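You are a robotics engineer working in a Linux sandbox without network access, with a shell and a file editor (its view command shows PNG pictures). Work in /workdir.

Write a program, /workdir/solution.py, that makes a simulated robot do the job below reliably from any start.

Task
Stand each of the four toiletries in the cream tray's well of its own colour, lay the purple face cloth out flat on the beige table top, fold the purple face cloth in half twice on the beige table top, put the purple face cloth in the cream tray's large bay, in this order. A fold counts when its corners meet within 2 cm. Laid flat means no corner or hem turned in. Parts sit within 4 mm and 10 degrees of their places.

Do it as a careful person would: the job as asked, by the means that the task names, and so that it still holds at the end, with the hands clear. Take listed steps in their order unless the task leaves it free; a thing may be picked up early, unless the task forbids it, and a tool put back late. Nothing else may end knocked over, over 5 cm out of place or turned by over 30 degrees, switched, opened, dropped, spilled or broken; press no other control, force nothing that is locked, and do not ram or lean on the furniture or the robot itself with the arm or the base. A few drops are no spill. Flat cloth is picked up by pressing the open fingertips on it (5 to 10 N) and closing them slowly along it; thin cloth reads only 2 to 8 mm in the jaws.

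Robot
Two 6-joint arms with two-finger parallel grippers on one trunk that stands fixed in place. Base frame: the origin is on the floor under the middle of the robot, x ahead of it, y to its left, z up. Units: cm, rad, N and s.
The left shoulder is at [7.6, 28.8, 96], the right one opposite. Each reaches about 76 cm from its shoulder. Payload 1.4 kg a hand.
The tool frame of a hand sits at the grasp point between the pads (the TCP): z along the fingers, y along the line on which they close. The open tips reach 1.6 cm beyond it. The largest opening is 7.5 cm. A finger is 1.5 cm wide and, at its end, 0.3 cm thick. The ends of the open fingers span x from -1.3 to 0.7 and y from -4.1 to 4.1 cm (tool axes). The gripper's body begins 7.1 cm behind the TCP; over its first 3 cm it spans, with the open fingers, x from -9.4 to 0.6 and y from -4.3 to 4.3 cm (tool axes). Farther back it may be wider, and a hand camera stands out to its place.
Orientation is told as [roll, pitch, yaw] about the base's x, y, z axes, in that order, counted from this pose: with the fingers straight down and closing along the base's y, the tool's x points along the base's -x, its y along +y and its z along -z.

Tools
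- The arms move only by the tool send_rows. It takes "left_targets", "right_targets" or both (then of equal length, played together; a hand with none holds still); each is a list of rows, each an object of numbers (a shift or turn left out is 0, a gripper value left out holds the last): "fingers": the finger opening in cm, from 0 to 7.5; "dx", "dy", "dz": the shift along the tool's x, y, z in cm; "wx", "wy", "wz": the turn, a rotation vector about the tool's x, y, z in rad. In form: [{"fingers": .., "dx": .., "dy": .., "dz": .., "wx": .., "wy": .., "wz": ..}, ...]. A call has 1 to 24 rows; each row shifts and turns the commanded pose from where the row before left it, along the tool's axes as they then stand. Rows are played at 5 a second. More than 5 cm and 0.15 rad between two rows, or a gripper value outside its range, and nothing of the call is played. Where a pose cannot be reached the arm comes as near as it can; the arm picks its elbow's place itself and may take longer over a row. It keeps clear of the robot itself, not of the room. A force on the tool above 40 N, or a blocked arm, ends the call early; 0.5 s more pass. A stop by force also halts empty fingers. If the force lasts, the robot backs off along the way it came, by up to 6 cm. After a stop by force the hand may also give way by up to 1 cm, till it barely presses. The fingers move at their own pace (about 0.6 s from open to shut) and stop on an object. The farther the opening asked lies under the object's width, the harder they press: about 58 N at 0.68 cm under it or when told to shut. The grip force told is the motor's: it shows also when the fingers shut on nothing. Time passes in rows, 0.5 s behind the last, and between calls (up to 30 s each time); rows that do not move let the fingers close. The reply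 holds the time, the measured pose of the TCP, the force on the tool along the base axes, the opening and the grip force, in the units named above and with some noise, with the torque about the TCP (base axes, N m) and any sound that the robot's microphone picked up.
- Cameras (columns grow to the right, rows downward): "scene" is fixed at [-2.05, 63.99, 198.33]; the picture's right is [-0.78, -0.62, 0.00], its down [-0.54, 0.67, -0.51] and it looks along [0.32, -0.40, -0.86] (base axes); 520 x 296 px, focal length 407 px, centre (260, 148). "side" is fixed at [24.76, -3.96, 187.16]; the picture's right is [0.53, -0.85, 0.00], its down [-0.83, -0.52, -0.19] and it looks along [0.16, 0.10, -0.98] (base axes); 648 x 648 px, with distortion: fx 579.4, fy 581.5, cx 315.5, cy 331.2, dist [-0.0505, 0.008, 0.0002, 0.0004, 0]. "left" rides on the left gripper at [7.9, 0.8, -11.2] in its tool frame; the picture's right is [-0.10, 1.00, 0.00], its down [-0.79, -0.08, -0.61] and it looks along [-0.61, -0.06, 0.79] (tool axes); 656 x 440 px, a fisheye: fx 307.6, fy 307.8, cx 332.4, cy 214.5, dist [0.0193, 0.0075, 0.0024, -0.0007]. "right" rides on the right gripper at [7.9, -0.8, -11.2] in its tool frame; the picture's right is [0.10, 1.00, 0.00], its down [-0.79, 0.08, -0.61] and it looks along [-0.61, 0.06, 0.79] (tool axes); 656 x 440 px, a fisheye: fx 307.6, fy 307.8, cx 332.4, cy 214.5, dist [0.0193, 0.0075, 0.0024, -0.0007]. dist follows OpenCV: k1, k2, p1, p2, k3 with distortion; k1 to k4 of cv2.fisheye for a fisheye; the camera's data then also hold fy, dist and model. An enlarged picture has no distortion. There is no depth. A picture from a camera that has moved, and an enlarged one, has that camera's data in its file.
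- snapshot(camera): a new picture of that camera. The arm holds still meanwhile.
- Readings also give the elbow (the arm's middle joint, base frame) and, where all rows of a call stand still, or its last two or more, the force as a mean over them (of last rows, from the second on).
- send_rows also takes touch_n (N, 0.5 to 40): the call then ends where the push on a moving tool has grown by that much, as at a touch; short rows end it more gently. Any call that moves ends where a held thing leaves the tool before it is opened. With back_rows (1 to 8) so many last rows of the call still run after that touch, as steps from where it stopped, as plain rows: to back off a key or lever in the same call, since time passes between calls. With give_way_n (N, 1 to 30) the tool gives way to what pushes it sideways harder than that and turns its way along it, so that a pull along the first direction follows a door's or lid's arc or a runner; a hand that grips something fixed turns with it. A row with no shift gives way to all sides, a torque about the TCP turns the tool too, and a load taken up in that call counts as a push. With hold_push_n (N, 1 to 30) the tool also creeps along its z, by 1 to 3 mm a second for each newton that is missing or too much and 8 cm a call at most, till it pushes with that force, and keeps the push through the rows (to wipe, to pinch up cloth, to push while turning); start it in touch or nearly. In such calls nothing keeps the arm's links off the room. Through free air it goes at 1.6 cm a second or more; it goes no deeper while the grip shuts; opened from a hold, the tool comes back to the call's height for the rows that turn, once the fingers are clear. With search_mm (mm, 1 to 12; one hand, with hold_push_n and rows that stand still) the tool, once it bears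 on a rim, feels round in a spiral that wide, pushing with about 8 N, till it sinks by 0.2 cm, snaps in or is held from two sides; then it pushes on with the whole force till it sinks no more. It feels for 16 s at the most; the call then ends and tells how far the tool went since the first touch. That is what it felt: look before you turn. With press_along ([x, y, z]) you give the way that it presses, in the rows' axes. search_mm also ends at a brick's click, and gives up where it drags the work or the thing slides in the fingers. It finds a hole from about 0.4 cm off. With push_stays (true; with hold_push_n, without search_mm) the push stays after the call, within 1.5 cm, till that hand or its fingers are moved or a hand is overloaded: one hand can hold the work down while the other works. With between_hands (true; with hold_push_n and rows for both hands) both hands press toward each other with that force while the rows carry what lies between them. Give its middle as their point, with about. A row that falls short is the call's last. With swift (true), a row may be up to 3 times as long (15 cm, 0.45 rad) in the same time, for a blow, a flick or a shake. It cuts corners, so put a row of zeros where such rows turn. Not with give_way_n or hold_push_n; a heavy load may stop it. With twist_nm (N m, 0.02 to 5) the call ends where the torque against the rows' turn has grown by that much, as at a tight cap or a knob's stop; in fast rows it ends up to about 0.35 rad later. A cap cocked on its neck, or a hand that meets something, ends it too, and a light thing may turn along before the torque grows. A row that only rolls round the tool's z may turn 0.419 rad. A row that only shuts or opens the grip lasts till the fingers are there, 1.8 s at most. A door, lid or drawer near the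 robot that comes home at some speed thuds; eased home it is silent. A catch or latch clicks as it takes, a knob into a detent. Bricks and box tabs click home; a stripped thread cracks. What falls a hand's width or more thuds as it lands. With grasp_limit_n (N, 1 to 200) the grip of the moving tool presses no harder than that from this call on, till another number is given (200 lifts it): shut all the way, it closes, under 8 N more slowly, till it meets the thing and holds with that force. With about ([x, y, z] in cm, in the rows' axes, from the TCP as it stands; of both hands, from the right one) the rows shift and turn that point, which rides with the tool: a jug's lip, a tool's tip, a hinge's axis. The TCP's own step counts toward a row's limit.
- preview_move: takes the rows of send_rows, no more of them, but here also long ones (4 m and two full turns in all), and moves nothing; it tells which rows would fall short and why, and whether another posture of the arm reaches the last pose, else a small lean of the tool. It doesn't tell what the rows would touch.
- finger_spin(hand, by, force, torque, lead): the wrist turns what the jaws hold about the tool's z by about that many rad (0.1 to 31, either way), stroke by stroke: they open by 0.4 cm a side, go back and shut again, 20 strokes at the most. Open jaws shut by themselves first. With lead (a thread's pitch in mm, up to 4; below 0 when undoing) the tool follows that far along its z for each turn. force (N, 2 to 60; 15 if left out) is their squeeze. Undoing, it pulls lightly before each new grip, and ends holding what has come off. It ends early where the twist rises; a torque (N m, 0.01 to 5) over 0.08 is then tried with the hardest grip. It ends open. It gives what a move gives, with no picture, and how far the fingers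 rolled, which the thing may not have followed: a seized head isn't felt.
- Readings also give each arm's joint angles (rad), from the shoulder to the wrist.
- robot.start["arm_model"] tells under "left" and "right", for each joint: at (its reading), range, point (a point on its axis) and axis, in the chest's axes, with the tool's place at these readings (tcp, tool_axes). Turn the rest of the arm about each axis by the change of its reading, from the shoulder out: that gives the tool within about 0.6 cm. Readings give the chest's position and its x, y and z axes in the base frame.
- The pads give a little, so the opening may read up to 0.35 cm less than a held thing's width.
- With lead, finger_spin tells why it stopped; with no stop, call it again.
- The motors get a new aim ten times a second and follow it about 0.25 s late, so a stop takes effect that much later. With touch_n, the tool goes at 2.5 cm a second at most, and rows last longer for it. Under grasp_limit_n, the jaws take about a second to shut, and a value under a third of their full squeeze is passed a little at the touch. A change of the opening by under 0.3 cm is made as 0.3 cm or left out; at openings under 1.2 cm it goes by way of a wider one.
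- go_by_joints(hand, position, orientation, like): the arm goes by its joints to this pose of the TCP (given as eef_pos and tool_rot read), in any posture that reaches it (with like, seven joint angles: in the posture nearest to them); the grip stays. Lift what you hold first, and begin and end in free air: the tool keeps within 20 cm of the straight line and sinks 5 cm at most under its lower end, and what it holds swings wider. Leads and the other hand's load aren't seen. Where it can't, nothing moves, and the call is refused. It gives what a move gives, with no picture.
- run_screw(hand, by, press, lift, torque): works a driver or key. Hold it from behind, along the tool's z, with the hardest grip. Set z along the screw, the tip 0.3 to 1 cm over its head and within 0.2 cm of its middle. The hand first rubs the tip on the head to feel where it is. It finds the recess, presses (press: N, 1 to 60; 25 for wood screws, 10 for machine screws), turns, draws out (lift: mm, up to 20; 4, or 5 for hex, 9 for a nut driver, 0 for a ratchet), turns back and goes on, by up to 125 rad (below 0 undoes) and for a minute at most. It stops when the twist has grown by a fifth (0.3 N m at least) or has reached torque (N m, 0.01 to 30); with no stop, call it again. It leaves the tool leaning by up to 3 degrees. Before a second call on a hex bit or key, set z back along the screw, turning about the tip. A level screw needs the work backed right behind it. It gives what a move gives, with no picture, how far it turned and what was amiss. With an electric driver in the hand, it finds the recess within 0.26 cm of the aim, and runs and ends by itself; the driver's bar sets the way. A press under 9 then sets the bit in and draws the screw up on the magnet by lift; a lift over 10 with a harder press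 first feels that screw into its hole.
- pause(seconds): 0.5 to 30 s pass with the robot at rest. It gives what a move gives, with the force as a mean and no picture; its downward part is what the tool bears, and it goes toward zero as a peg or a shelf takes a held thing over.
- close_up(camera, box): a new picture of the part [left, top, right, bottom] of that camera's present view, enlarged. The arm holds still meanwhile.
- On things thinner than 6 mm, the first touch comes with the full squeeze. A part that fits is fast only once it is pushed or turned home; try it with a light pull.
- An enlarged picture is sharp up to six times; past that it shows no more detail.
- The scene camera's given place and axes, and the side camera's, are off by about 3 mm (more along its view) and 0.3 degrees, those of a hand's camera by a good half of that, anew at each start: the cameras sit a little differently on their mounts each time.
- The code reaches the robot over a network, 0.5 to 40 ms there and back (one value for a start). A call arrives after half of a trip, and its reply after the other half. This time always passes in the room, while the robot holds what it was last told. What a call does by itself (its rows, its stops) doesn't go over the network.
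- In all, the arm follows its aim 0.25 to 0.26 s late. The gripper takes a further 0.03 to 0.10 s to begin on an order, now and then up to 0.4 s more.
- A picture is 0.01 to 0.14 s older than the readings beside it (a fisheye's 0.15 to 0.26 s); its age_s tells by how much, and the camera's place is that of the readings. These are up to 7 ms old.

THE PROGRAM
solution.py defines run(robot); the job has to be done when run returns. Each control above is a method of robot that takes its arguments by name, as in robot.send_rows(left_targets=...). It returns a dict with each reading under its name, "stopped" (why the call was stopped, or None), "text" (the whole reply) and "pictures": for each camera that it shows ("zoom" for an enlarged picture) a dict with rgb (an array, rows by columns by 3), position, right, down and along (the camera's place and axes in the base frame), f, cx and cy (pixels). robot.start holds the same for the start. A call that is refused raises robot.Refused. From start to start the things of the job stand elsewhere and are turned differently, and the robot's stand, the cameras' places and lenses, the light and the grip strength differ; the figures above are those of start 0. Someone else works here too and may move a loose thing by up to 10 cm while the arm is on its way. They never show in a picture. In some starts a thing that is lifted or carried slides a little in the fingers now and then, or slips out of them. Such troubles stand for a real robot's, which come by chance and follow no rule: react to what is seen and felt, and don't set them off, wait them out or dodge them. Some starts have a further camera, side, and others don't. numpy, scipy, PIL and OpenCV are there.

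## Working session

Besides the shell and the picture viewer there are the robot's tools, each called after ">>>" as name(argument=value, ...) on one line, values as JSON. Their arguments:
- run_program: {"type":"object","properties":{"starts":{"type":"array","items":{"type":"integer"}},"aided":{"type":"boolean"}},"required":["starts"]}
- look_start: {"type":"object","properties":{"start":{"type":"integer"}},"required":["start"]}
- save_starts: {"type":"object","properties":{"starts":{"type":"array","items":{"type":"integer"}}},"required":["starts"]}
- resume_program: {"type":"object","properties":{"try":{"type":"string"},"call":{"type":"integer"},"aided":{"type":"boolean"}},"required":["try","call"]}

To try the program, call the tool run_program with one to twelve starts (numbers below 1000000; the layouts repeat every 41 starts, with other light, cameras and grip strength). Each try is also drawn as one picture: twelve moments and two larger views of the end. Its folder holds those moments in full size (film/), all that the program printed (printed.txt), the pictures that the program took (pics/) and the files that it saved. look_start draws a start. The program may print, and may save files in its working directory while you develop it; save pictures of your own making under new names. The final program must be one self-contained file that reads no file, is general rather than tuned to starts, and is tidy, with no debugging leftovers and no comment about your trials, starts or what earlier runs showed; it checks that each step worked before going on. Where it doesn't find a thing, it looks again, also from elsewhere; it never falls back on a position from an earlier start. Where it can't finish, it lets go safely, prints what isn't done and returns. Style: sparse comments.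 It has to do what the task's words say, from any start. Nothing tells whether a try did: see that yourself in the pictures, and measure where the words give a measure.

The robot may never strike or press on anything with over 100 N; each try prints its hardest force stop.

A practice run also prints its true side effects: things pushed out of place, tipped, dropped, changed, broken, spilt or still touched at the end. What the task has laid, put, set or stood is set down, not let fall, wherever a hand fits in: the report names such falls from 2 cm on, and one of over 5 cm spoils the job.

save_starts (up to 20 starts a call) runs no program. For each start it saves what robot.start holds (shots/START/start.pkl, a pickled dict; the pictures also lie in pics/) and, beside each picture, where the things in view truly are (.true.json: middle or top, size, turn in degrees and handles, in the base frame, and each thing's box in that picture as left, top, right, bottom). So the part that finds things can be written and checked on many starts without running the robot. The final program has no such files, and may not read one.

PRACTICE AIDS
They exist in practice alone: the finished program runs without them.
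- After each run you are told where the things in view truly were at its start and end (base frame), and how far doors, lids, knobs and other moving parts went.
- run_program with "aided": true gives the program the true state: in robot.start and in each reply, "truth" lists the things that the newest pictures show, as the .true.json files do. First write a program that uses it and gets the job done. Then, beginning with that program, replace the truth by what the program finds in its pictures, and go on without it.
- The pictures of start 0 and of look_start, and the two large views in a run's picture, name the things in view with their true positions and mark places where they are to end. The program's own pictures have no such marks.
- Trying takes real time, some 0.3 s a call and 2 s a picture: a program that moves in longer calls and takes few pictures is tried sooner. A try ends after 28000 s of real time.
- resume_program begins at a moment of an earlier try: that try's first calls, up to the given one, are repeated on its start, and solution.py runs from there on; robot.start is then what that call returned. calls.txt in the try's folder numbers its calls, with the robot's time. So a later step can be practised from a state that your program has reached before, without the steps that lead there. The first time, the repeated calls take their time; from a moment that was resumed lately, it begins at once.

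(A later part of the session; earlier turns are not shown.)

```bash
cd /workdir; cat src/f_bot.py src/g_toiletries.py
```

```text
class Trouble(Exception):
    """A step did not work; the caller looks again and has another try."""


class Hopeless(Exception):
    """Further tries would not help."""


class Bot:
    """Moves the hands to true poses and takes corrected pictures."""

    def __init__(self, robot):
        self.robot, self.world = robot, World()
        self.left, self.right = self.arms = [Arm(n, robot.start, self.world) for n in ('left', 'right')]
        self.stopped, self.forced = None, False

    def other(self, arm):
        return self.right if arm is self.left else self.left

    def send(self, rows, **options):
        try:
            reply = self.robot.send_rows(**{arm.name + '_targets': r for arm, r in rows.items()}, **options)
        except self.robot.Refused as refusal:
            raise Trouble(f'refused: {refusal}')
        for arm in self.arms:
            arm.read(reply)
        self.stopped = reply['stopped'] or next((str(v) for k, v in reply.items() if 'out of reach' in k), None)
        self.forced = bool(reply['stopped']) and 'held thing' not in self.stopped
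        trace('send', self, rows, reply)
        return self.stopped is None

    def play(self, paths, step=4.0, fingers=None, rest=0, press=False, **options):
        """Runs the hands together through lists of poses. With `press` the next move starts from this one's aim."""
        aims = {arm: [arm.aim or (arm.read_p, arm.read_R)] + [arm.as_read(*pose) for pose in path] for arm, path in paths.items()}
        rows = {arm: [] for arm in aims}
        for i in range(max(map(len, aims.values())) - 1):
            legs = {arm: (a[min(i, len(a) - 1)], a[min(i + 1, len(a) - 1)]) for arm, a in aims.items()}
            need = max(rows_between(a, b, step) for a, b in legs.values())
            for arm, (a, b) in legs.items():
                p, R = blend(a, b, np.linspace(0, 1, math.ceil(need) + 1)) if need > 0.003 else ([], [])
                for k in range(len(p) - 1):
                    values = np.r_[R[k].T @ (p[k + 1] - p[k]), rotvec(R[k].T @ R[k + 1])]
                    rows[arm].append(dict(zip(('dx', 'dy', 'dz', 'wx', 'wy', 'wz'), values.tolist())))
        for arm, r in rows.items():
            r += [{} for _ in range(max(rest, not r))]
            if fingers is not None:
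                r[0]['fingers'] = float(fingers)
            arm.aim = None
        for i in range(0, len(r), 24):
            if not self.send({arm: r[i:i + 24] for arm, r in rows.items()}, **options):
                return False
        for arm in aims:
            arm.aim = aims[arm][-1] if press else None
        return True

    def move(self, arm, p, R=None, **options):
        return self.play({arm: [(np.asarray(p, float), arm.pose[1] if R is None else R)]}, **options)

    def rise(self, heights, **options):
        """Raises hands to these heights, {arm: z}."""
        paths = {}
        for arm, z in heights.items():
            levels = np.linspace(arm.pose[0][2], z, 2 + int(max(z - arm.pose[0][2], 0) / 2.4))[1:]
            paths[arm] = list(zip(*arm.kin.forward(arm.column(arm.joints(), levels))[:2]))
        return self.play(paths, **options)

    def grip(self, arms, opening, rest=1):
        self.send({arm: [{'fingers': float(opening)}] + [{} for _ in range(rest)] for arm in arms})

    def go(self, goals, fingers=None, rest=1):
        """Takes hands to poses in free air along planned ways; one after the other if they hinder each other."""
        def astray(arm):
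            return norm(arm.pose[0] - goals[arm][0]) > 2.0 or norm(rotvec(arm.pose[1].T @ goals[arm][1])) > 0.15

        cramped = fingers is not None and any(arm.gaps(arm.joints(), fingers) < 1 and fingers > arm.opening + 0.3 for arm in goals)
        for attempt, arms in enumerate([list(goals)] + [[arm] for arm in goals] * 2):
            if attempt and not astray(arms[0]):
                continue
            step = 3.0 if any(arm.held for arm in arms) else 4.6
            paths = {arm: arm.route(*goals[arm], max(arm.opening, 0 if cramped else fingers or 0), step) for arm in arms}
            for arm, path in paths.items():
                arm.slack = np.zeros(6)
                if path is None:
                    raise Trouble(f'no free way for the {arm.name} hand')
            self.play(paths, step, None if cramped else fingers, rest)
            if self.forced or any(arm.held and not arm.holds() for arm in arms):
                raise Trouble(f'stopped on the way: {self.stopped}')
        if any(astray(arm) for arm in goals):
            raise Trouble(f'a hand falls short: {self.stopped}')
        if cramped:
            self.grip(goals, fingers, 2)

    def settle(self, arm, p, R, within=0.1):
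        """Repeats a short move till the soft joints have got there."""
        for _ in range(4):
            self.move(arm, p, R, step=2.5, rest=1)
            if norm(arm.pose[0] - p) < within or self.stopped:
                break

    def park(self, *arms):
        goals = {}
        for arm in arms:
            heading = 1.0 * np.sign(arm.kin.base[1])
            p = lifted(arm.kin.base + 19 * toward(heading), 99.0)
            if norm(arm.pose[0] - p) > 3:
                goals[arm] = p, tool(heading)
        if goals:
            self.go(goals, rest=0)

    def make_way(self, arm, *places):
        other = self.other(arm)
        if any(np.sign(other.kin.base[1]) * (other.pose[0][1] - p[1]) < 32 for p in places):
            self.park(other)

    def look(self, arm):
        view = View(self.robot.snapshot(camera=arm.name)['pictures'][arm.name], arm.tint)
        arm.tint = view.tint
        other = self.other(arm)
        view.hidden |= view.behind(*other.balls(other.joints(), other.opening))
        self.world.digest(arm, view)
        trace('look', self, arm, view)
        return view

    def lookout(self, arm, target, turned=0.0, ahead=14.0, height=98.0):
        """A free pose whose camera has `target` in plain view, about `ahead` cm in front of it."""
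        heading = arm.heading(target)
        yaw, lean, away, z = (a.ravel() for a in np.meshgrid(heading + turned + rad([0, -20, 20, -45, 45, -70, 70]), rad([0, 15, 30]),
                                                             [ahead, ahead + 6, ahead + 13, ahead + 21], [height, height - 4]))
        R = tool(yaw, lean)
        p = lifted(target[:2] - toward(yaw) * (away + 20 * lean)[:, None], z) - (R @ CAMERA) * [1, 1, 0]
        cost = np.abs(yaw - heading - turned) + lean + (away - ahead) / 10 + (height - z) / 10
        cost[arm.room(p, R, 7.5, flying=True) < 2] = np.inf
        if not np.isfinite(cost.min()):
            raise Trouble(f'no place to look from for the {arm.name} hand')
        return p[cost.argmin()], R[cost.argmin()]

    def watch(self, targets, turned=0.0, ahead=14.0):
        """Views of places on the table, {arm: xy}."""
        goals = {arm: self.lookout(arm, np.asarray(xy, float), turned, ahead) for arm, xy in targets.items()}
        if len(goals) == 2 and norm(goals[self.left][0] - goals[self.right][0]) < 30:
            return [view for arm in goals for view in self.watch({arm: targets[arm]}, turned, ahead)]
        if len(goals) == 1:
            self.make_way(*goals.keys(), *(g[0] for g in goals.values()))
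        self.go(goals, None if any(arm.held for arm in goals) else 7.5, rest=2)
        return [self.look(arm) for arm in goals]

    def scan(self, first=(), turned=0.0):
        """Views of the places `first`, then of all the table, one after another."""
        right_edge = self.world.pose('table')[1] - TABLE_SIZE[1] / 2
        columns = right_edge + np.array([14, 36, 58, 80, 100])
        for x, y in [xy[:2] for xy in first] + [(38, y) for y in columns] + [(60, y) for y in columns[::-1]]:
            try:
                yield from self.watch({self.left if y > 3 else self.right: [x, y]}, turned)
            except Trouble:
                continue


def grip_length(colour):
    return max(TOILETRIES[colour][1] - 3.0, 3.7)


def upright(axis):
    return axis[2] > 0.8


def holds(colour, standing):
    """The ways to hold a toiletry: the fingers' angles to its axis, and its foot in tool axes."""
    if standing:
        leans, grip, deep = rad(np.arange(0, 56, 5)), grip_length(colour), 0.0
    else:
        leans, grip, deep = rad(np.r_[-140:-34:5, 35:141:5]), grip_length(colour) - 0.6, max(2.3 - TOILETRIES[colour][0], 0)
    return leans, np.c_[grip * np.sin(leans), 0 * leans, grip * np.cos(leans) + deep]


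class Toiletries:
    """Finds the four toiletries and stands them in their wells."""

    def __init__(self, bot):
        self.bot, self.world = bot, bot.world
        self.cloth = np.zeros((0, 2))
        self.lost_at, self.failures = {}, collections.Counter()

    def missing(self):
        held = {arm.held[0] for arm in self.bot.arms if arm.held}
        return set(TOILETRIES) - set(self.world.toiletries()) - held

    def note(self, view, lying=False):
        world = self.world
        for colour in sorted(self.missing() | {c for c, (_, axis) in world.loose.items() if upright(axis)}):
            found = find_toiletry(view, colour, world)
            if found is None and lying and colour not in world.loose:
                found = find_toiletry(view, colour, world, lying=True)
            if found is not None:
                world.loose[colour] = found
        v, u = np.nonzero(grown(view.colour('purple'), -4)[::4, ::4])
        xy = view.on_plane(np.c_[u, v] * 4.0, TABLE_Z + 1)
        self.cloth = np.r_[self.cloth, xy[(world.on_table(xy) > 0) & (norm(xy - view.origin[:2]) < 45)][::5]]

    def survey(self):
        bot, world, left, right = self.bot, self.world, self.bot.left, self.bot.right
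        bot.move(right, right.pose[0] + [-5, 0, 1])
        bot.play({left: [(np.array([26, 26, 98.0]), tool(0.0)), (np.array([21, 45, 98.0]), tool(0.0))],
                  right: [(np.array([19, -33, 98.0]), tool(0.0)), (np.array([20, -22, 98.0]), tool(0.4))]}, rest=2)
        for arm in bot.arms:
            self.note(bot.look(arm))
        for turned, ahead in ((0.0, 13), (-0.8, 14), (0.8, 16)):
            targets = {arm: world.pose(name)[:2] if name in world.known else before_it
                       for arm, name, before_it in ((left, 'kit', [42, 45]), (right, 'red', [34, -12]))}
            for view in bot.watch(targets, turned, ahead):
                self.note(view)

    def hunt(self):
        """Looks over the table from place after place till everything is found."""
        for turned in (0.0, 0.7, -0.7):
            views = self.bot.scan([self.lost_at[c] for c in sorted(self.missing()) if c in self.lost_at], turned)
            while self.missing() or 'kit' not in self.world.known:
                view = next(views, None)
                if view is None:
                    break
                self.note(view, lying=True)
        if self.missing() or 'kit' not in self.world.known:
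            raise Hopeless('not found: ' + (', '.join(f'the {c} toiletry' for c in sorted(self.missing())) or 'the cream tray'))

    def stances(self, arm, colour, goal, leans, feet, spare):
        """For each way of holding the toiletry, the cost and the best pose of the hand when the toiletry is at `goal`."""
        foot, axis = goal
        if upright(axis):
            frame, spins = turn(arm.heading(foot) * UP), rad(np.arange(-135, 136, 15))
        else:
            frame, spins = turn(bearing(axis) * UP) @ turn([0, math.acos(axis[2]), 0]), np.array([0, np.pi])
        R = frame @ tool(*np.meshgrid(spins, leans))
        p, opening = foot - apply(R, feet[:, None]), min(2 * TOILETRIES[colour][0] + spare, 7.5)
        gap = arm.room(p, R, opening, [colour], 0.95)
        for up, elbow in ((3, 0.88), (7, 0.72)):
            if (gap > 0.15).any():
                gap[gap > 0.15] = np.minimum(gap[gap > 0.15], arm.room(p[gap > 0.15] + up * UP, R[gap > 0.15], opening, [colour], elbow))
        slant = np.arccos(np.clip(-R[..., 2, 2], -1, 1))
        cost = 1.5 / (np.clip(gap, 0.15, 2.0) + 0.3) + 0.3 * np.abs(wrap(facing(R) - arm.heading(foot)))
        cost = np.where((gap > 0.15) & (slant < 1.0), cost + 0.7 * np.abs(slant - 0.2) + 6 * np.maximum(slant - 0.55, 0), np.inf)
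        best = np.arange(len(leans)), cost.argmin(1)
        return cost[best], p[best], R[best]

    def plans(self, colour, at, goals):
        """(cost, goal, the hand's pose at the pick, arm) for carrying the toiletry from `at` to these goals."""
        leans, feet = holds(colour, upright(at[1]))
        plans = []
        for arm in [arm for arm in self.bot.arms if norm(at[0][:2] - arm.kin.base) < 72]:
            cost, p, R = self.stances(arm, colour, at, leans, feet, 2.4)
            k = np.nonzero(np.isfinite(cost))[0]
            for goal in [goal for goal in goals if len(k) and norm(goal[0][:2] - arm.kin.base) < 72]:
                total = cost[k] + self.stances(arm, colour, goal, leans[k], feet[k], 1.2)[0]
                plans.append((total.min() + 0.7 * self.failures[colour, arm.name], goal, (p[k[total.argmin()]], R[k[total.argmin()]]), arm))
        return [plan for plan in plans if np.isfinite(plan[0])]

    def bare_places(self, colour, near=(34, 6)):
        """Places between the arms with nothing about them, the best first."""
        world = self.world
        xy = np.stack(np.mgrid[29:53:3.0, -18:32:3.0], -1).reshape(-1, 2)
        room = np.minimum(world.clearance(lifted(xy, 75.0), [colour]), world.on_table(xy))
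        room = np.minimum(room, box_distance(within(world.pose('kit'), xy), KIT_HALF))
        if len(self.cloth):
            room = np.minimum(room, norm(xy[:, None] - self.cloth).min(1))
        cost, places = np.where(room > 4, norm(xy - near) / 10 - np.minimum(room, 10), np.inf), []
        while len(places) < 4 and np.isfinite(cost.min()):
            places.append(xy[cost.argmin()])
            cost[norm(xy - places[-1]) < 5] = np.inf
        return places

    def options(self, colour):
        """Plans into the well, else to a place from which it can be reached, else to lay the toiletry more handily."""
        at, seat = self.world.loose[colour], (self.world.seat(colour), UP)
        r, h, _ = TOILETRIES[colour]
        found = self.plans(colour, at, [seat]) if upright(at[1]) else []
        if any(plan[0] < 3.5 for plan in found):
            return found
        spots = [xy for xy in self.bare_places(colour) if not upright(at[1]) or norm(xy - at[0][:2]) > 7]
        for cost, goal, *rest in self.plans(colour, at, [(lifted(xy, TABLE_Z), UP) for xy in spots]):
            onward = min((plan[0] for plan in self.plans(colour, goal, [seat])), default=20)
            found.append((cost + onward + 0.4, goal, *rest))
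        if not found and not upright(at[1]):
            goals = [(lifted(xy - a * h / 2, TABLE_Z + r), lifted(a, 0)) for xy in spots[:2] for a in circle(12)]
            found = [(cost + 8 + 3 * goal[1][:2] @ unit(goal[0][:2] - arm.kin.base), goal, grasp, arm)
                     for cost, goal, grasp, arm in self.plans(colour, at, goals)]
        return found

    def choose(self):
        """The next toiletry and its plan; the short ones go first, so that the tall ones are not in their way."""
        options = []
        for rank, colour in enumerate(TOILETRIES):
            if colour in self.world.loose and not any(option[0] < 3.0 + 0.3 * rank for option in options):
                options += [(cost + 0.3 * rank, colour, *rest) for cost, *rest in self.options(colour)]
        if not options:
            self.world.loose.clear()
            raise Trouble('no toiletry can be reached')
        return min(options, key=lambda option: option[0])[1:]

    def lose(self, colour, xy):
        self.world.loose.pop(colour, None)
        self.world.filled.discard(colour)
        self.lost_at[colour] = xy[:2]

    def pick(self, arm, colour, grasp):
        bot, world = self.bot, self.world
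        (r, h, _), (foot, axis), (p, R) = TOILETRIES[colour], world.loose[colour], grasp
        wide = min(2 * r + 2.4, 7.5)
        bot.go({arm: (lifted(p, foot[2] + (h + 3.5 if upright(axis) else r + 4.5)), R)}, fingers=wide, rest=2)
        seen = find_toiletry(bot.look(arm), colour, world, foot, 14, not upright(axis))
        if seen is None:
            self.lose(colour, foot)
            raise Trouble(f'the {colour} one is not where it was')
        world.loose[colour] = seen
        if norm((seen[0] - foot)[:2]) > 1.5 or seen[1] @ axis < 0.97:
            raise Trouble(f'the {colour} one has moved')
        swing = turn(np.cross(axis, seen[1]) * UP)
        p, R = seen[0] + swing @ (p - foot), swing @ R
        if not bot.play({arm: [(lifted(p, arm.pose[0][2] - 0.7), R), (p, R)]}, step=2.0, rest=1):
            raise Trouble(f'met something at the {colour} one')
        if norm(arm.pose[0] - p) > 0.2:
            bot.settle(arm, p, R, 0.2)
        bot.grip([arm], 2 * r * CAP_SHARE - 0.9, rest=3)
        if abs(arm.opening - 2 * r + 0.1) > 0.45:
            bot.grip([arm], 7.5 if arm.opening > 2 * r else wide, rest=2)
            self.lose(colour, foot)
            raise Trouble(f'the fingers did not close on the {colour} one')
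        arm.hold(colour, seen[0] + ((arm.pose[0] - seen[0] - seen[1] * grip_length(colour)) @ R[:, 1]) * R[:, 1], seen[1])
        del world.loose[colour]

    def measure(self, arm, view):
        """Finds how the toiletry sits in the fingers; it may have slid or swung in them."""
        colour, foot, axis = arm.load()
        if not arm.holds():
            raise Trouble(f'the {colour} one has left the fingers')
        p, R = arm.pose
        fits = []
        for slid, swung in itertools.product((0, 0.7, 1.4, 2.1, -0.7), (0, -0.12, 0.12)):
            swing = turn(swung * R[:, 1])
            fit = fit_toiletry(view, colour, p + swing @ (foot - p) - slid * UP, swing @ axis, [0.3, 0.3, 0.3], 0.05, (FLANK, BASE, SHOULDER))
            fits.append((fit[2].sum() - 0.15 * norm(fit[0] - foot), *fit))
            if fits[0][3][[BASE, SHOULDER]].min() > 0.7 and fits[0][3][FLANK] > 0.3:
                break
        score, foot, axis, shares = max(fits, key=lambda f: f[0])
        trace('load', self.bot, arm, view, foot, axis, shares)
        if score > 1.0:
            arm.hold(colour, foot, axis)

    @staticmethod
    def has_slid(arm, view):
        colour, foot, axis = arm.load()
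        seen, _, shares = fit_toiletry(view, colour, foot, axis, [0.2, 0.2, 0.2], 0.002, (FLANK, SHOULDER))
        trace('slid', None, seen - foot, shares)
        return not arm.holds() or shares[SHOULDER] < 0.3 or norm(seen - foot) > 0.3

    def stance(self, arm, goal):
        """The best axes for the hand that brings its load to `goal`, or None."""
        colour, foot, axis = arm.held
        cost, _, R = self.stances(arm, colour, goal, np.array([math.atan2(-axis[0], -axis[2])]), foot[None], 1.2)
        return R[0] if np.isfinite(cost[0]) else None

    @staticmethod
    def bringing(arm, foot, axis, R):
        """The tool pose nearest to the axes R at which the load has this foot and axis."""
        now = R @ arm.held[2]
        R = turn(unit(np.cross(now, axis)) * math.acos(min(now @ axis, 1.0))) @ R
        return foot - R @ arm.held[1], R

    def gate(self, arm, colour, R):
        """A pose near the well from which the camera sees its ring clear of the toiletry's foot."""
        r, seat = TOILETRIES[colour][0], self.world.seat(colour)
        sight = unit(R @ (arm.held[1] - CAMERA))
        across_sight = unit(np.cross(np.cross(sight, UP), sight))
        for up in (4.5, 6.5, 9, 12):
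            shift = max(0.8 - (2 * r + 0.5) * sight[2] - (up - 1.75) * norm(sight[:2]), 0)
            pose = self.bringing(arm, seat + up * UP + shift * across_sight, UP, R)
            if arm.room(*pose, arm.opening, elbow=0.72, flying=True) > 0.7:
                return pose
        return self.bringing(arm, seat + 5.5 * UP, UP, R)

    def lower(self, arm, foot, axis, R):
        """Sets the load down; tells whether it got all the way."""
        self.bot.move(arm, *self.bringing(arm, foot + 0.5 * UP, axis, R), step=1.0, press=True)
        self.bot.move(arm, *self.bringing(arm, foot - 0.5 * UP, axis, R), step=0.5, rest=1, press=True)
        return arm.load()[1][2] < foot[2] + 0.7

    def feel_for_well(self, arm, seat):
        down = arm.read_R.T @ -UP
        self.bot.send({arm: [{}] * 3}, hold_push_n=7, search_mm=6, press_along=down.tolist())
        arm.aim = None
        return arm.load()[1][2] < seat[2] + 0.7

    def let_go(self, arm):
        colour, foot, axis = arm.load()
        r, h, _ = TOILETRIES[colour]
        self.bot.move(arm, arm.pose[0] - 0.1 * UP)
        self.bot.grip([arm], 2 * r + 1.2, rest=2)
        arm.held = None
        self.bot.rise({arm: foot[2] + (h + 3.5 if upright(axis) else r + 4.5)}, step=2.5, rest=2)
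        return self.bot.look(arm)

    def line_up(self, arm, colour, R):
        """Brings the load just over its ring; False if it has slid in the fingers or the tray has moved."""
        bot, world = self.bot, self.world
        bot.go({arm: self.bringing(arm, world.seat(colour) + 3.6 * UP, UP, R)}, rest=0)
        for _ in range(3):
            goal = lifted(world.seat(colour), RING_Z + 0.7)
            bot.settle(arm, *self.bringing(arm, goal, UP, R), 0.07)
            if self.has_slid(arm, bot.look(arm)) or norm((world.seat(colour) - goal)[:2]) > 1.2:
                return False
            if norm((arm.load()[1] - world.seat(colour))[:2]) < 0.1:
                break
        return True

    def insert(self, arm):
        bot, world, colour = self.bot, self.world, arm.held[0]
        for attempt in range(5):
            seat = world.seat(colour)
            R = self.stance(arm, (seat, UP))
            if R is None:
                break
            bot.make_way(arm, seat)
            bot.go({arm: self.gate(arm, colour, R)}, rest=2)
            view = bot.look(arm)
            self.measure(arm, view)
            if 'kit' not in view.confirms and attempt % 2 == 0:
                bot.watch({arm: world.pose('kit')[:2]})
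                continue
            if norm(world.seat(colour) - seat) > 2 or not (self.line_up(arm, colour, R) or attempt == 4):
                continue
            if self.lower(arm, world.seat(colour), UP, R) or self.feel_for_well(arm, world.seat(colour)):
                world.filled.add(colour)
                if not is_seated(self.let_go(arm), colour, world):
                    self.check_wells([colour])
                return
            bot.rise({arm: arm.pose[0][2] + 2})
        raise Trouble(f'the {colour} one does not go into its well')

    def set_down(self, arm, goal):
        (foot, axis), colour = goal, arm.held[0]
        R = self.stance(arm, goal)
        if R is None:
            raise Trouble(f'the {colour} one cannot be set down there')
        self.bot.make_way(arm, foot)
        self.bot.go({arm: self.bringing(arm, foot + 3 * UP, axis, R)}, rest=2)
        self.measure(arm, self.bot.look(arm))
        self.lower(arm, foot, axis, R)
        self.world.loose[colour] = goal
        seen = find_toiletry(self.let_go(arm), colour, self.world, foot, 5, not upright(axis))
        self.world.loose[colour] = seen or goal

    def put_aside(self, arm):
        """Sets the load down on a bare place, upright if the hold allows it."""
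        colour, _, axis = arm.load()
        r, h, _ = TOILETRIES[colour]
        spots = self.bare_places(colour)
        goals = [(lifted(xy, TABLE_Z), UP) for xy in spots]
        goals += [(lifted(xy - a * h / 2, TABLE_Z + r), lifted(a, 0)) for xy in spots for a in circle(12)]
        goal = next((goal for goal in goals if self.stance(arm, goal) is not None), None)
        if goal is None:
            raise Trouble(f'no place to set the {colour} one down')
        self.set_down(arm, goal)

    def check_wells(self, colours):
        """Looks at the wells from up to three sides, and takes a toiletry that none shows seated for lost."""
        for turned in (0.0, 0.9, -0.9):
            if colours:
                view, = self.bot.watch({self.bot.left: np.mean([self.world.seat(c)[:2] for c in colours], 0)}, turned, 15)
                colours = [c for c in colours if not is_seated(view, c, self.world)]
        for colour in colours:
            self.lose(colour, self.world.seat(colour))
        return not colours

    def step(self):
        """Does the next thing; True once all four stand in their wells."""
        for arm in self.bot.arms:
            if arm.held and not arm.holds():
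                self.lose(arm.held[0], arm.pose[0])
                arm.held = None
            elif arm.held:
                self.put_aside(arm)
        if len(self.world.filled) == len(TOILETRIES):
            return self.check_wells(sorted(TOILETRIES))
        self.hunt()
        colour, goal, grasp, arm = self.choose()
        trace('carry', self.bot, colour, arm.name, goal[0], goal[1], np.degrees(np.arccos(-grasp[1][2, 2])))
        to_well = norm(goal[0] - self.world.seat(colour)) < 1
        self.failures[colour, arm.name] += 1
        self.bot.make_way(arm, grasp[0], goal[0])
        self.pick(arm, colour, grasp)
        if to_well:
            self.insert(arm)
        else:
            self.set_down(arm, goal)
        self.failures[colour, arm.name] -= 1
        return False
```

```bash
cd /workdir; cat src/h_outline.py src/i_hands.py src/j_cloth.py
```

```text
class Corner:
    """A point of the cloth's outline: its place, the ways along its two edges and how far these run straight."""

    def __init__(self, ring, seen, k, step):
        def stretch(sign, start, end):
            return ring[(k + sign * np.arange(round(start / step), round(end / step) + 1)) % len(ring)]

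        lines = []
        for sign in (1, -1):
            points = stretch(sign, 0.8, 3.6)
            way = np.linalg.svd(points - points.mean(0))[2][0]
            lines.append((points.mean(0), way * np.sign(way @ (points[-1] - points[0]))))
        (a, u), (b, v) = lines
        self.edges, self.inward = np.array([u, v]), unit(u + v)
        self.angle = math.acos(np.clip(u @ v, -1, 1))
        apex = a + u * np.linalg.lstsq(np.c_[u, -v], b - a, rcond=1e-3)[0][0]
        self.blunt = norm(ring - apex).min()
        self.at = apex if self.blunt < 0.6 else ring[k]
        self.runs = []
        for sign in (1, -1):
            points = stretch(sign, 0.8, 32) - self.at
            bulge = np.abs(np.tril(left_of(unit(points)) @ points.T)).max(1)
            self.runs.append(norm(points[np.argmax(np.r_[bulge > 0.3 + 0.025 * norm(points), True]) - 1]))
        self.seen = seen[(k + np.arange(-8, 9)) % len(ring)].mean() > 0.7

    @property
    def squareness(self):
        """About 1 for one of the cloth's own corners lying free, less for the end of a fold."""
        right = math.exp(-((self.angle - np.pi / 2) / 0.3) ** 2)
        return right * (0.5 + 0.25 * np.minimum(np.array(self.runs) / 10, 1).sum()) / (1 + (self.blunt / 0.8) ** 2)


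class Outline:
    """The cloth's outline on the table top, merged from some views."""
    CELL, STEP = 0.15, 0.2

    def __init__(self, views, centre, half=36.0, z=TABLE_Z + 0.3):
        self.views = views
        self.origin = np.asarray(centre[:2]) - half
        cells = self.origin + self.CELL * np.stack(np.mgrid[:2 * half / self.CELL, :2 * half / self.CELL], -1)
        cloth, bare = np.zeros((2,) + cells.shape[:2], bool)
        for view in views:
            purple = view.colour('purple')
            clear = ~purple & ~view.hidden & (view.table | view.colour('red') | ~view.by_fingers) & (view.value > 30)
            close = norm(cells - view.origin[:2]) < 1.9 * (view.origin[2] - z)
            found = view.at(blur(np.dstack([purple, clear]), 0.7), lifted(cells, z)) > 0.5
            cloth |= found[..., 0] & close
            bare |= found[..., 1] & close
        parts = blobs(grown(grown(cloth & ~bare, -1), 1), 20 / self.CELL ** 2)
        self.found, self.corners = bool(parts), []
        if not parts:
            return
        self.mask = ndimage.binary_fill_holes(parts[0])
        self.area, self.centre = self.mask.sum() * self.CELL ** 2, cells[self.mask].mean(0)
        pixels = max(cv2.findContours(self.mask.astype(np.uint8), cv2.RETR_EXTERNAL, cv2.CHAIN_APPROX_NONE)[0], key=len)[:, 0, ::-1]
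        seen = grown(bare & ~self.mask, 5)[tuple(pixels.T)]
        ring = ndimage.gaussian_filter1d(cells[tuple(pixels.T)], 1.2, axis=0, mode='wrap')
        length = np.r_[0, np.cumsum(norm(np.diff(ring, axis=0)))]
        even = np.arange(0, length[-1], self.STEP)
        self.ring = np.stack([np.interp(even, length, c) for c in ring.T], -1)
        self.seen = np.interp(even, length, seen) > 0.5
        ahead, back = (np.roll(self.ring, k, 0) - self.ring for k in (-10, 10))
        bend = wrap(bearing(ahead) - bearing(-back))
        bend *= np.sign(bend.sum())
        peaks = np.nonzero((bend == ndimage.maximum_filter1d(bend, 21, mode='wrap')) & (bend > 0.6))[0]
        self.corners = [c for c in (Corner(self.ring, self.seen, k, self.STEP) for k in peaks) if c.seen]

    def nearest(self, xy, within):
        near = [c for c in self.corners if norm(c.at - xy) < within]
        return min(near, key=lambda c: norm(c.at - xy), default=None)

    def box(self):
        """The rectangle that fits best, as its four corners, and how far the outline strays from it near each of them."""
        (x, y), size, angle = cv2.minAreaRect(self.ring.astype(np.float32))
        pose, half = np.array([x, y, rad(angle)]), np.array(size) / 2
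        local = within(pose, self.ring)
        side = np.argmin(np.c_[half - local, half + local], 1)
        lines = []
        for k in range(4):
            points = self.ring[side == k] if (side == k).sum() > 5 else self.ring
            vx, vy, px, py = cv2.fitLine(points.astype(np.float32), cv2.DIST_HUBER, 0.2, 0.01, 0.01).ravel()
            lines.append((np.array([-vy, vx]), vx * py - vy * px))
        corners = np.array([np.linalg.lstsq(np.array([a[0], b[0]]), np.array([a[1], b[1]]), rcond=1e-3)[0]
                            for a, b in zip(lines, lines[1:] + lines[:1])], float)
        return corners, norm(corners[:, None] - self.ring).min(1)


def hem_shift(view, edge, inward):
    """How far inward of `edge` a close view shows the cloth's outline; None if it shows none there."""
    close = Outline([view], edge, 12)
    if not close.found:
        return None
    local = within(np.r_[edge, bearing(inward)], close.ring[close.seen])
    local = local[(np.abs(local[:, 0]) < 3.5) & (np.abs(local[:, 1]) < 4.5)]
    return np.median(local[:, 0]) if len(local) > 8 else None


def aimed(heading, lean, yaw):
    """Fingers leaning toward `heading`, and turned about themselves to face `yaw`."""
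    return tool(heading, lean) @ turn(np.asarray(heading - yaw)[..., None] * UP)


def rolled(R, inward, roll):
    """Tool axes tipped so that the fingers point `inward` by this angle."""
    return turn(-roll * lifted(left_of(inward), 0)) @ R


def yielding(arm, xy, depth):
    """How far the soft arm slides outward when it is aimed `depth` under the table top."""
    return 0.022 * depth * (norm(xy - arm.kin.base) - 20) * unit(xy - arm.kin.base)


class ClothHands:
    """Looks at the cloth, pinches it, carries it and lets it go."""
    OPEN = 3.5
    # layers: how far in they are pinned, the opening, the hand's roll before and after, the least reading of a full hold
    SCOOPS = {2: (3.0, 5.0, rad([8, 14]), 0.5), 4: (4.5, 7.0, rad([11, 18]), 0.8)}

    def __init__(self, bot):
        self.bot, self.world = bot, bot.world

    def viewpoint(self, arm, centre, aside):
        """(cost, pose) from which this hand's camera takes in the cloth about `centre`."""
        side = np.sign(arm.kin.base[1])
        back, shift, yaw, lean = (a.ravel() for a in np.meshgrid([22, 18, 27, 33], np.array([0, 6, 13, -6]), rad([0, 20, 40, -15]), rad([20, 30])))
        yaw = -side * (yaw + 0.012 * aside)
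        R = tool(yaw, lean)
        eye = centre + np.c_[-back, side * (aside + shift)]
        p = lifted(eye, 101.0) - (R @ CAMERA) * [1, 1, 0]
        cost = np.abs(back - 22 - 25 * (lean - 0.35)) / 10 + np.abs(shift) / 10 + np.abs(yaw - bearing(centre - eye) * 0.4) + lean
        cost[(arm.room(p, R, self.OPEN, elbow=0.7) < 2) | (norm(p[:, :2] - arm.kin.base) < 17)] = np.inf
        return cost.min(), (p[cost.argmin()], R[cost.argmin()])

    def observe(self, centre, z):
        """The cloth's whole outline at the height z, looked for about `centre`; None if it is not there."""
        bot, views, target = self.bot, [], centre
        for aside in (17, 22, 13):
            options = {arm: self.viewpoint(arm, target, aside) for arm in bot.arms}
            if max(cost for cost, _ in options.values()) > 2.2:
                arm = min(bot.arms, key=lambda a: norm(target - a.kin.base))
                options = {arm: self.viewpoint(arm, target, 14 - aside)}
                if not np.isfinite(options[arm][0]):
                    options[arm] = 0, bot.lookout(arm, target, ahead=aside)
                bot.make_way(arm, options[arm][1][0])
            bot.go({arm: pose for arm, (_, pose) in options.items()}, fingers=7.5, rest=2)
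            views += [bot.look(arm) for arm in options]
            outline = Outline(views, centre, z=z)
            if not outline.found:
                return None
            trace('outline', bot, outline)
            if outline.seen.mean() > 0.93:
                break
            centre = outline.centre
            target = (centre + outline.ring[~outline.seen].mean(0)) / 2
        return outline

    def pinch_axes(self, arm, xy, yaw=None):
        """(cost, tool axes) for a pinch at `xy` with both fingertips level, facing `yaw` or the reverse if possible."""
        heading = arm.heading(xy)
        wanted = heading if yaw is None else heading + wrap(yaw - heading, np.pi)
        yaws, leans = (a.ravel() for a in np.meshgrid(wanted + rad([0, -12, 12, -25, 25, -45, 45, -70, 70]), rad(np.arange(0, 41, 5))))
        R = tool(yaws, leans)
        gap = np.min([arm.room(*by_tip(lifted(xy, z), R), self.OPEN, elbow=elbow) for z, elbow in ((74.5, 1.0), (81, 0.8))], 0)
        cost = np.where(gap > 0.1, np.abs(yaws - wanted) + leans + 0.5 / (np.clip(gap, 0.1, 1.5) + 0.3) - 0.28, np.inf)
        return cost.min(), R[cost.argmin()]

    def edge_axes(self, arm, spots, opening, roll=0.0, ignore=()):
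        """(cost, level tool axes at the first spot) for each of the two ways to close across an edge
        that passes through the spots, [(xy, inward), ...]."""
        turns, leans = np.meshgrid([np.pi / 2, -np.pi / 2], rad(np.arange(0, 41, 5)))
        gap, low = 9.0, 74.5 + opening / 2 * math.sin(roll)
        for xy, inward in spots:
            R = rolled(tool(bearing(inward) + turns, leans), inward, roll)
            for z, elbow in ((low, 1.0), (81, 0.8)):
                gap = np.minimum(gap, arm.room(*by_tip(lifted(xy, z), R), opening, ignore, elbow))
        yaws = bearing(spots[0][1]) + turns
        cost = np.where(gap > 0.1, leans + 0.25 * np.abs(wrap(yaws - arm.heading(spots[0][0]))) + 0.5 / (np.clip(gap, 0.1, 1.5) + 0.3), np.inf)
        return [(cost[k, j], tool(yaws[k, j], leans[k, j])) for j, k in enumerate(cost.argmin(0)) if np.isfinite(cost[k, j])]

    def apart(self, poses):
        """The clearance between the two hands at these poses."""
        (a, ra), (b, rb) = (arm.balls(arm.kin.inverse(p, R)[0], self.OPEN) for arm, (p, R) in poses.items())
        return (norm(a[:, None] - b) - ra[:, None] - rb).min()

    def hover(self, spots, opening=7.5):
        """Takes the hands over their spots, {arm: (xy, tool axes)}, and gives their views."""
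        bot = self.bot
        goals = {arm: by_tip(lifted(xy, 81.0), R) for arm, (xy, R) in spots.items()}
        if len(goals) == 1:
            bot.make_way(*goals.keys(), *(g[0] for g in goals.values()))
        if any(arm.room(*pose, opening) < 0.5 for arm, pose in goals.items()):
            opening = self.OPEN
        bot.go(goals, fingers=opening, rest=2)
        return {arm: bot.look(arm) for arm in goals}

    def close_on(self, spots, opening=OPEN, depth=1.7):
        """Presses the open fingertips on the cloth and shuts them. Gives the hands that caught nothing."""
        bot = self.bot
        bot.play({arm: [by_tip(lifted(xy, 77.0), R)] for arm, (xy, R) in spots.items()}, step=2.5, fingers=opening, rest=1)
        bot.play({arm: [by_tip(lifted(xy, 75.2), R), by_tip(lifted(xy, 74.3), R), by_tip(lifted(xy - yielding(arm, xy, depth), TABLE_Z - depth), R)]
                  for arm, (xy, R) in spots.items()}, step=1.5, rest=1, press=True)
        bot.grip(spots, 0.0)
        trace('pinch', bot, spots)
        return [arm for arm in spots if arm.opening < 0.08]

    def pinch(self, corners, inset=2.0):
        """Pinches the cloth at its corners, {arm: (corner, tool axes)}. Gives the corners as they were last seen."""
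        bot, todo, corners = self.bot, list(corners), dict(corners)
        for attempt in range(4):
            spots = {arm: (corners[arm][0].at + inset * corners[arm][0].inward, corners[arm][1]) for arm in todo}
            if attempt:
                bot.play({arm: [by_tip(lifted(xy, 81.0), R)] for arm, (xy, R) in spots.items()}, fingers=7.5, rest=2)
            views = {arm: bot.look(arm) for arm in todo} if attempt else self.hover(spots)
            for arm, view in views.items():
                old, R = corners[arm]
                close = Outline([view], old.at, 16)
                corner = close.nearest(old.at, 3.0) if close.found else None
                trace('close', bot, arm, close, old, corner)
                if corner is None and not (close.found and norm(close.ring - old.at).min() < 1.5):
                    raise Trouble('the cloth has shifted')
                corners[arm] = corner or old, R
                spots[arm] = corners[arm][0].at + (inset + 0.4 * attempt) * corners[arm][0].inward, R
            todo = self.close_on(spots)
            if not todo:
                return {arm: corner for arm, (corner, _) in corners.items()}
        raise Trouble('the fingers catch no cloth')

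    def scoop(self, arm, edge, inward, R, layers):
        """Takes hold of all layers at a hem: one finger pins them while the other comes in along the table top."""
        bot, depth = self.bot, 1.5
        pin, opening, rolls, least = self.SCOOPS[layers]
        view = self.hover({arm: (edge + (pin - opening / 2) * inward, rolled(R, inward, rolls[0]))})[arm]
        shift = hem_shift(view, edge, inward)
        if shift is None:
            raise Trouble('the cloth has shifted')
        xy = edge + (shift + pin - opening / 2) * inward

        def pose(xy, z, share):
            roll = rolls[0] + share * (rolls[1] - rolls[0])
            return by_tip(lifted(xy, z + max(opening * (1 - share), 1) / 2 * math.sin(roll)), rolled(R, inward, roll))

        bot.play({arm: [pose(xy, 78.2, 0)]}, step=2.5, fingers=opening, rest=1)
        aim = xy - yielding(arm, xy, depth)
        bot.play({arm: [pose(xy, 75.4, 0), pose(xy, 74.4, 0), pose(aim, TABLE_Z - depth, 0)]}, step=1.5, rest=1, press=True)
        for share, rest in ((0.5, 1), (1.0, 2)):
            way = [pose(aim + inward * share * opening / 2, TABLE_Z - depth, share)]
            bot.play({arm: way}, step=2.5, fingers=opening * (1 - share), rest=rest, press=True)
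        trace('scoop', bot, arm, shift, R)
        if arm.opening < least:
            raise Trouble('the fingers did not get all layers')

    def reaching(self, arm, tip, yaw):
        """The pose with the fingertips at `tip`, facing `yaw`, that leans the least; None if there is none."""
        heading, leans = arm.heading(tip), np.arange(0, 1.0, 0.03)
        p, R = by_tip(tip, aimed(heading, leans, heading + np.clip(wrap(yaw - heading), -1.85, 1.85)))
        q, margin = arm.kin.inverse(p, R)
        good = (margin > 0.16) & (q[:, 2] > (0.95 if tip[2] < 80 else 0.8))
        return (p[good.argmax()], R[good.argmax()]) if good.any() else None

    def carrying(self, arm, tip, yaw):
        pose = self.reaching(arm, np.asarray(tip, float), yaw)
        if pose is None:
            raise Trouble(f'the {arm.name} hand does not reach that far')
        return pose

    def carry(self, ways, step=2.5, rest=0):
        """Moves hands that hold cloth through their poses, {arm: [pose, ...]}."""
        for _ in range(4):
            if self.bot.play(ways, step=step, rest=rest, press=True) or any(arm.opening < 0.08 for arm in ways):
                break
            if self.bot.forced:
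                raise Trouble(f'stopped with the cloth: {self.bot.stopped}')
            done = min(np.argmin([norm(p - arm.pose[0]) for p, _ in way]) for arm, way in ways.items())
            ways = {arm: way[min(done + ('short' in self.bot.stopped), len(way) - 1):] for arm, way in ways.items()}
        if any(arm.opening < 0.08 for arm in ways):
            raise Trouble('the cloth has left the fingers')

    def release(self, arms):
        self.bot.grip(arms, self.OPEN)
        self.bot.rise({arm: arm.pose[0][2] + 7 for arm in arms}, step=2.5)

    def slip_out(self, arm, way, opening):
        """Lets go of a scooped hem, drawing the lower finger from under it."""
        self.bot.move(arm, arm.pose[0] + lifted(way, 0), fingers=opening, rest=2)
        self.bot.rise({arm: arm.pose[0][2] + 7}, step=2.5)

    def let_go(self):
        """Lays down whatever a failed step has left in the fingers."""
        arms = [arm for arm in self.bot.arms if arm.opening < 2.0]
        holding = [arm for arm in arms if arm.opening >= 0.08 and arm.tip[2] > 79]
        ways = {}
        for arm in holding:
            for z in (76.0, 80.0, 88.0):
                pose = self.reaching(arm, lifted([max(arm.tip[0] - 0.4 * (arm.tip[2] - z), 31), arm.tip[1]], z), facing(arm.pose[1]))
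                if pose and arm.room(*pose, self.OPEN) > 0.3:
                    ways[arm] = [pose]
                    break
        if ways:
            self.bot.play(ways, step=2.5)
        if arms:
            self.release(arms)


def best_place(bot, red):
    """(room, middle) of the best place for the flat cloth, with the red tray at the pose `red`."""
    world, half = bot.world, CLOTH_SIDE / 2
    middles = np.stack(np.mgrid[42.5:52:1.0, -20:22:0.5], -1).reshape(-1, 2)
    edge = middles[:, None] + sides([half, half], 13, 0)[0]
    gaps = [world.on_table(edge) - 0.5, world.from_leaflet(edge) - 0.5, box_distance(within(world.pose('kit'), edge), KIT_HALF)]
    if red is not None:
        gaps.append(box_distance(within(red, edge), RED_HALF))
    room = np.min(gaps, (0, 2))
    reach = np.max([norm(middles + [half - 1.3, np.sign(arm.kin.base[1]) * (half - 1.3)] - arm.kin.base) for arm in bot.arms], 0)
    score = np.minimum(room, 3.5) + 0.1 * np.minimum(room, 7) - 0.05 * reach - np.maximum(reach - 58, 0) - 0.1 * np.abs(middles[:, 0] - 44.5)
    return room[score.argmax()], middles[score.argmax()]


class Flattener:
    """Works the cloth toward lying flat at its place, one move at a time."""

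    def __init__(self, hands):
        self.hands, self.bot = hands, hands.bot
        self.held_at = self.own_corners = np.zeros((0, 2))

    def worth(self, corner):
        fresh = norm(self.held_at - corner.at).min(initial=9) > 4
        own = norm(self.own_corners - corner.at).min(initial=9) < 5
        return corner.squareness * (1 if fresh else 0.7) + 0.25 * fresh * (corner.angle < 2.2) + 0.6 * own

    def pair_worth(self, a, b):
        """How likely the cloth is to hang flat when held at these two corners."""
        span = norm(a.at - b.at)
        straight = min(max((run for run, edge in zip(c.runs, c.edges) if edge @ (o.at - c.at) > 0.95 * span), default=0) for c, o in ((a, b), (b, a)))
        return self.worth(a) + self.worth(b) + 0.4 * min(straight / span, 1) - 0.15 * max(span - CLOTH_SIDE - 1.5, 0)

    def best_pair(self, outline):
        """The two corners to lift the cloth by, {arm: (corner, tool axes)}; None if it has to be drawn over first."""
        hands, left, right = self.hands, self.bot.left, self.bot.right
        pairs = sorted(((self.pair_worth(a, b), a, b) for a, b in itertools.permutations(outline.corners, 2)
                        if a.at[1] > b.at[1] and norm(a.at - b.at) > 10), key=lambda p: -p[0])
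        for worth, a, b in pairs:
            if worth < pairs[0][0] - 0.45:
                break
            spots = {arm: c.at + 2 * c.inward for arm, c in ((left, a), (right, b))}
            axes = {arm: hands.pinch_axes(arm, xy) for arm, xy in spots.items()}
            if all(np.isfinite(cost) for cost, _ in axes.values()):
                if hands.apart({arm: by_tip(lifted(spots[arm], 75), R) for arm, (_, R) in axes.items()}) > 2.0:
                    return {left: (a, axes[left][1]), right: (b, axes[right][1])}
        return None

    def draw_over(self, outline, place, high):
        """Drags the cloth by its best corner across its place, so that the rest of it trails within the other hand's reach."""
        hands, options = self.hands, []
        side = 1 if outline.centre[1] < place[1] else -1
        for corner, arm in itertools.product(outline.corners, self.bot.arms):
            start = corner.at + 2 * corner.inward
            cost, R = hands.pinch_axes(arm, start)
            for x, beyond in itertools.product((34, 38, 42, 46), (12, 8, 4, 0, -4)):
                goal = np.array([x, place[1] + side * beyond])
                if norm(goal - arm.kin.base) < 59 and (high or norm(goal - start) > 6):
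                    room = self.bot.world.clearance(lifted(np.linspace(start, goal, 8)[2:], 75)).min()
                    detour = 0.01 * abs(x - start[0]) - 0.02 * beyond - 0.03 * min(room, 8)
                    options.append((0.3 * cost - self.worth(corner) + 0.01 * start[0] + detour, corner, arm, R, goal))
        cost, corner, arm, R, goal = min(options, key=lambda o: o[0], default=[np.inf] * 5)
        if not np.isfinite(cost):
            raise Trouble('no corner of the cloth can be reached')
        self.bot.make_way(arm, corner.at, goal, place - [0, side * 12])
        hands.pinch({arm: (corner, R)})
        start, yaw = arm.tip[:2], facing(R)
        stops = [(start + (goal - start) * t, z) for t, z in zip(np.linspace(0, 1, 6), (76.5, 77.5, 77.5, 77.5, 77, 74.9))]
        if high:
            back = np.array([goal[0], place[1] - side * 8])
            stops = [(start, 80), (start, 96), ((start + back) / 2, 105)]
            stops += [(back + (goal - back) * t, z) for t, z in ((0, 107), (0.3, 94), (0.6, 83), (0.9, 77), (1, 74.9))]
        hands.carry({arm: [hands.carrying(arm, lifted(xy, z), yaw + t * wrap(arm.heading(goal) - yaw))
                           for (xy, z), t in zip(stops, np.linspace(0, 1, len(stops)))]}, step=3.0)
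        hands.release([arm])
        self.held_at, self.own_corners = np.zeros((0, 2)), goal[None] if high else np.zeros((0, 2))
        return (place + goal) / 2 if high else (outline.centre + goal - start + goal) / 2

    def spread(self, pair, place):
        """Lifts the cloth with both hands, draws it taut and lays it down with the side up that was up."""
        bot, hands, arms = self.bot, self.hands, self.bot.arms
        corners = hands.pinch(pair)
        line = bot.left.tip[:2] - bot.right.tip[:2]
        away = sum(corner.inward for corner in corners.values()) @ left_of(unit(line)) > 0.3
        span, end = norm(line), place[0] + (1 if away else -1) * (CLOTH_SIDE / 2 - 1.2)
        top = max(end - 28, 31) if away else min(end + 30, 6 + math.sqrt(56 ** 2 - (17 + abs(place[1])) ** 2))
        yaws = {arm: np.clip(facing(arm.pose[1]) + np.pi / 2 - bearing(line), -0.6, 0.6) for arm in arms}

        def through(*stops):
            return {arm: [hands.carrying(arm, [x, place[1] + np.sign(arm.kin.base[1]) * apart / 2, z], yaws[arm]) for x, z, apart in stops]
                    for arm in arms}

        middle = np.clip((bot.left.tip[0] + bot.right.tip[0]) / 2, 36, 55)
        ways = through((middle, 90, span - 1), ((middle + top) / 2, 100, span - 1), (top, 108, span - 1))
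        hands.carry({arm: [hands.carrying(arm, arm.tip + 4 * UP, facing(arm.pose[1]))] + way for arm, way in ways.items()}, 3.0, 1)
        for span in np.arange(min(span + 1, 42), 43, 2.0):
            hands.carry(through((top, 108, span)), rest=1)
            taut = norm(bot.left.tip - bot.right.tip)
            trace('stretch', bot, span, taut, away)
            if span - taut > 1.3:
                break
        stops = ((-0.03, 106), (0.33, 90), (0.7, 79.5), (0.96, 76), (1, 74.9))
        hands.carry(through(*((top + t * (end - top), z, taut + 0.2) for t, z in stops)), rest=1)
        self.held_at, self.own_corners = np.array([arm.tip[:2] for arm in arms]), np.zeros((0, 2))
        hands.release(arms)
        return place

    def advance(self, outline, place, stacked):
        """Makes the next move, and tells where the cloth should lie after it."""
        pair = None if stacked else self.best_pair(outline)
        return self.spread(pair, place) if pair else self.draw_over(outline, place, stacked)
```

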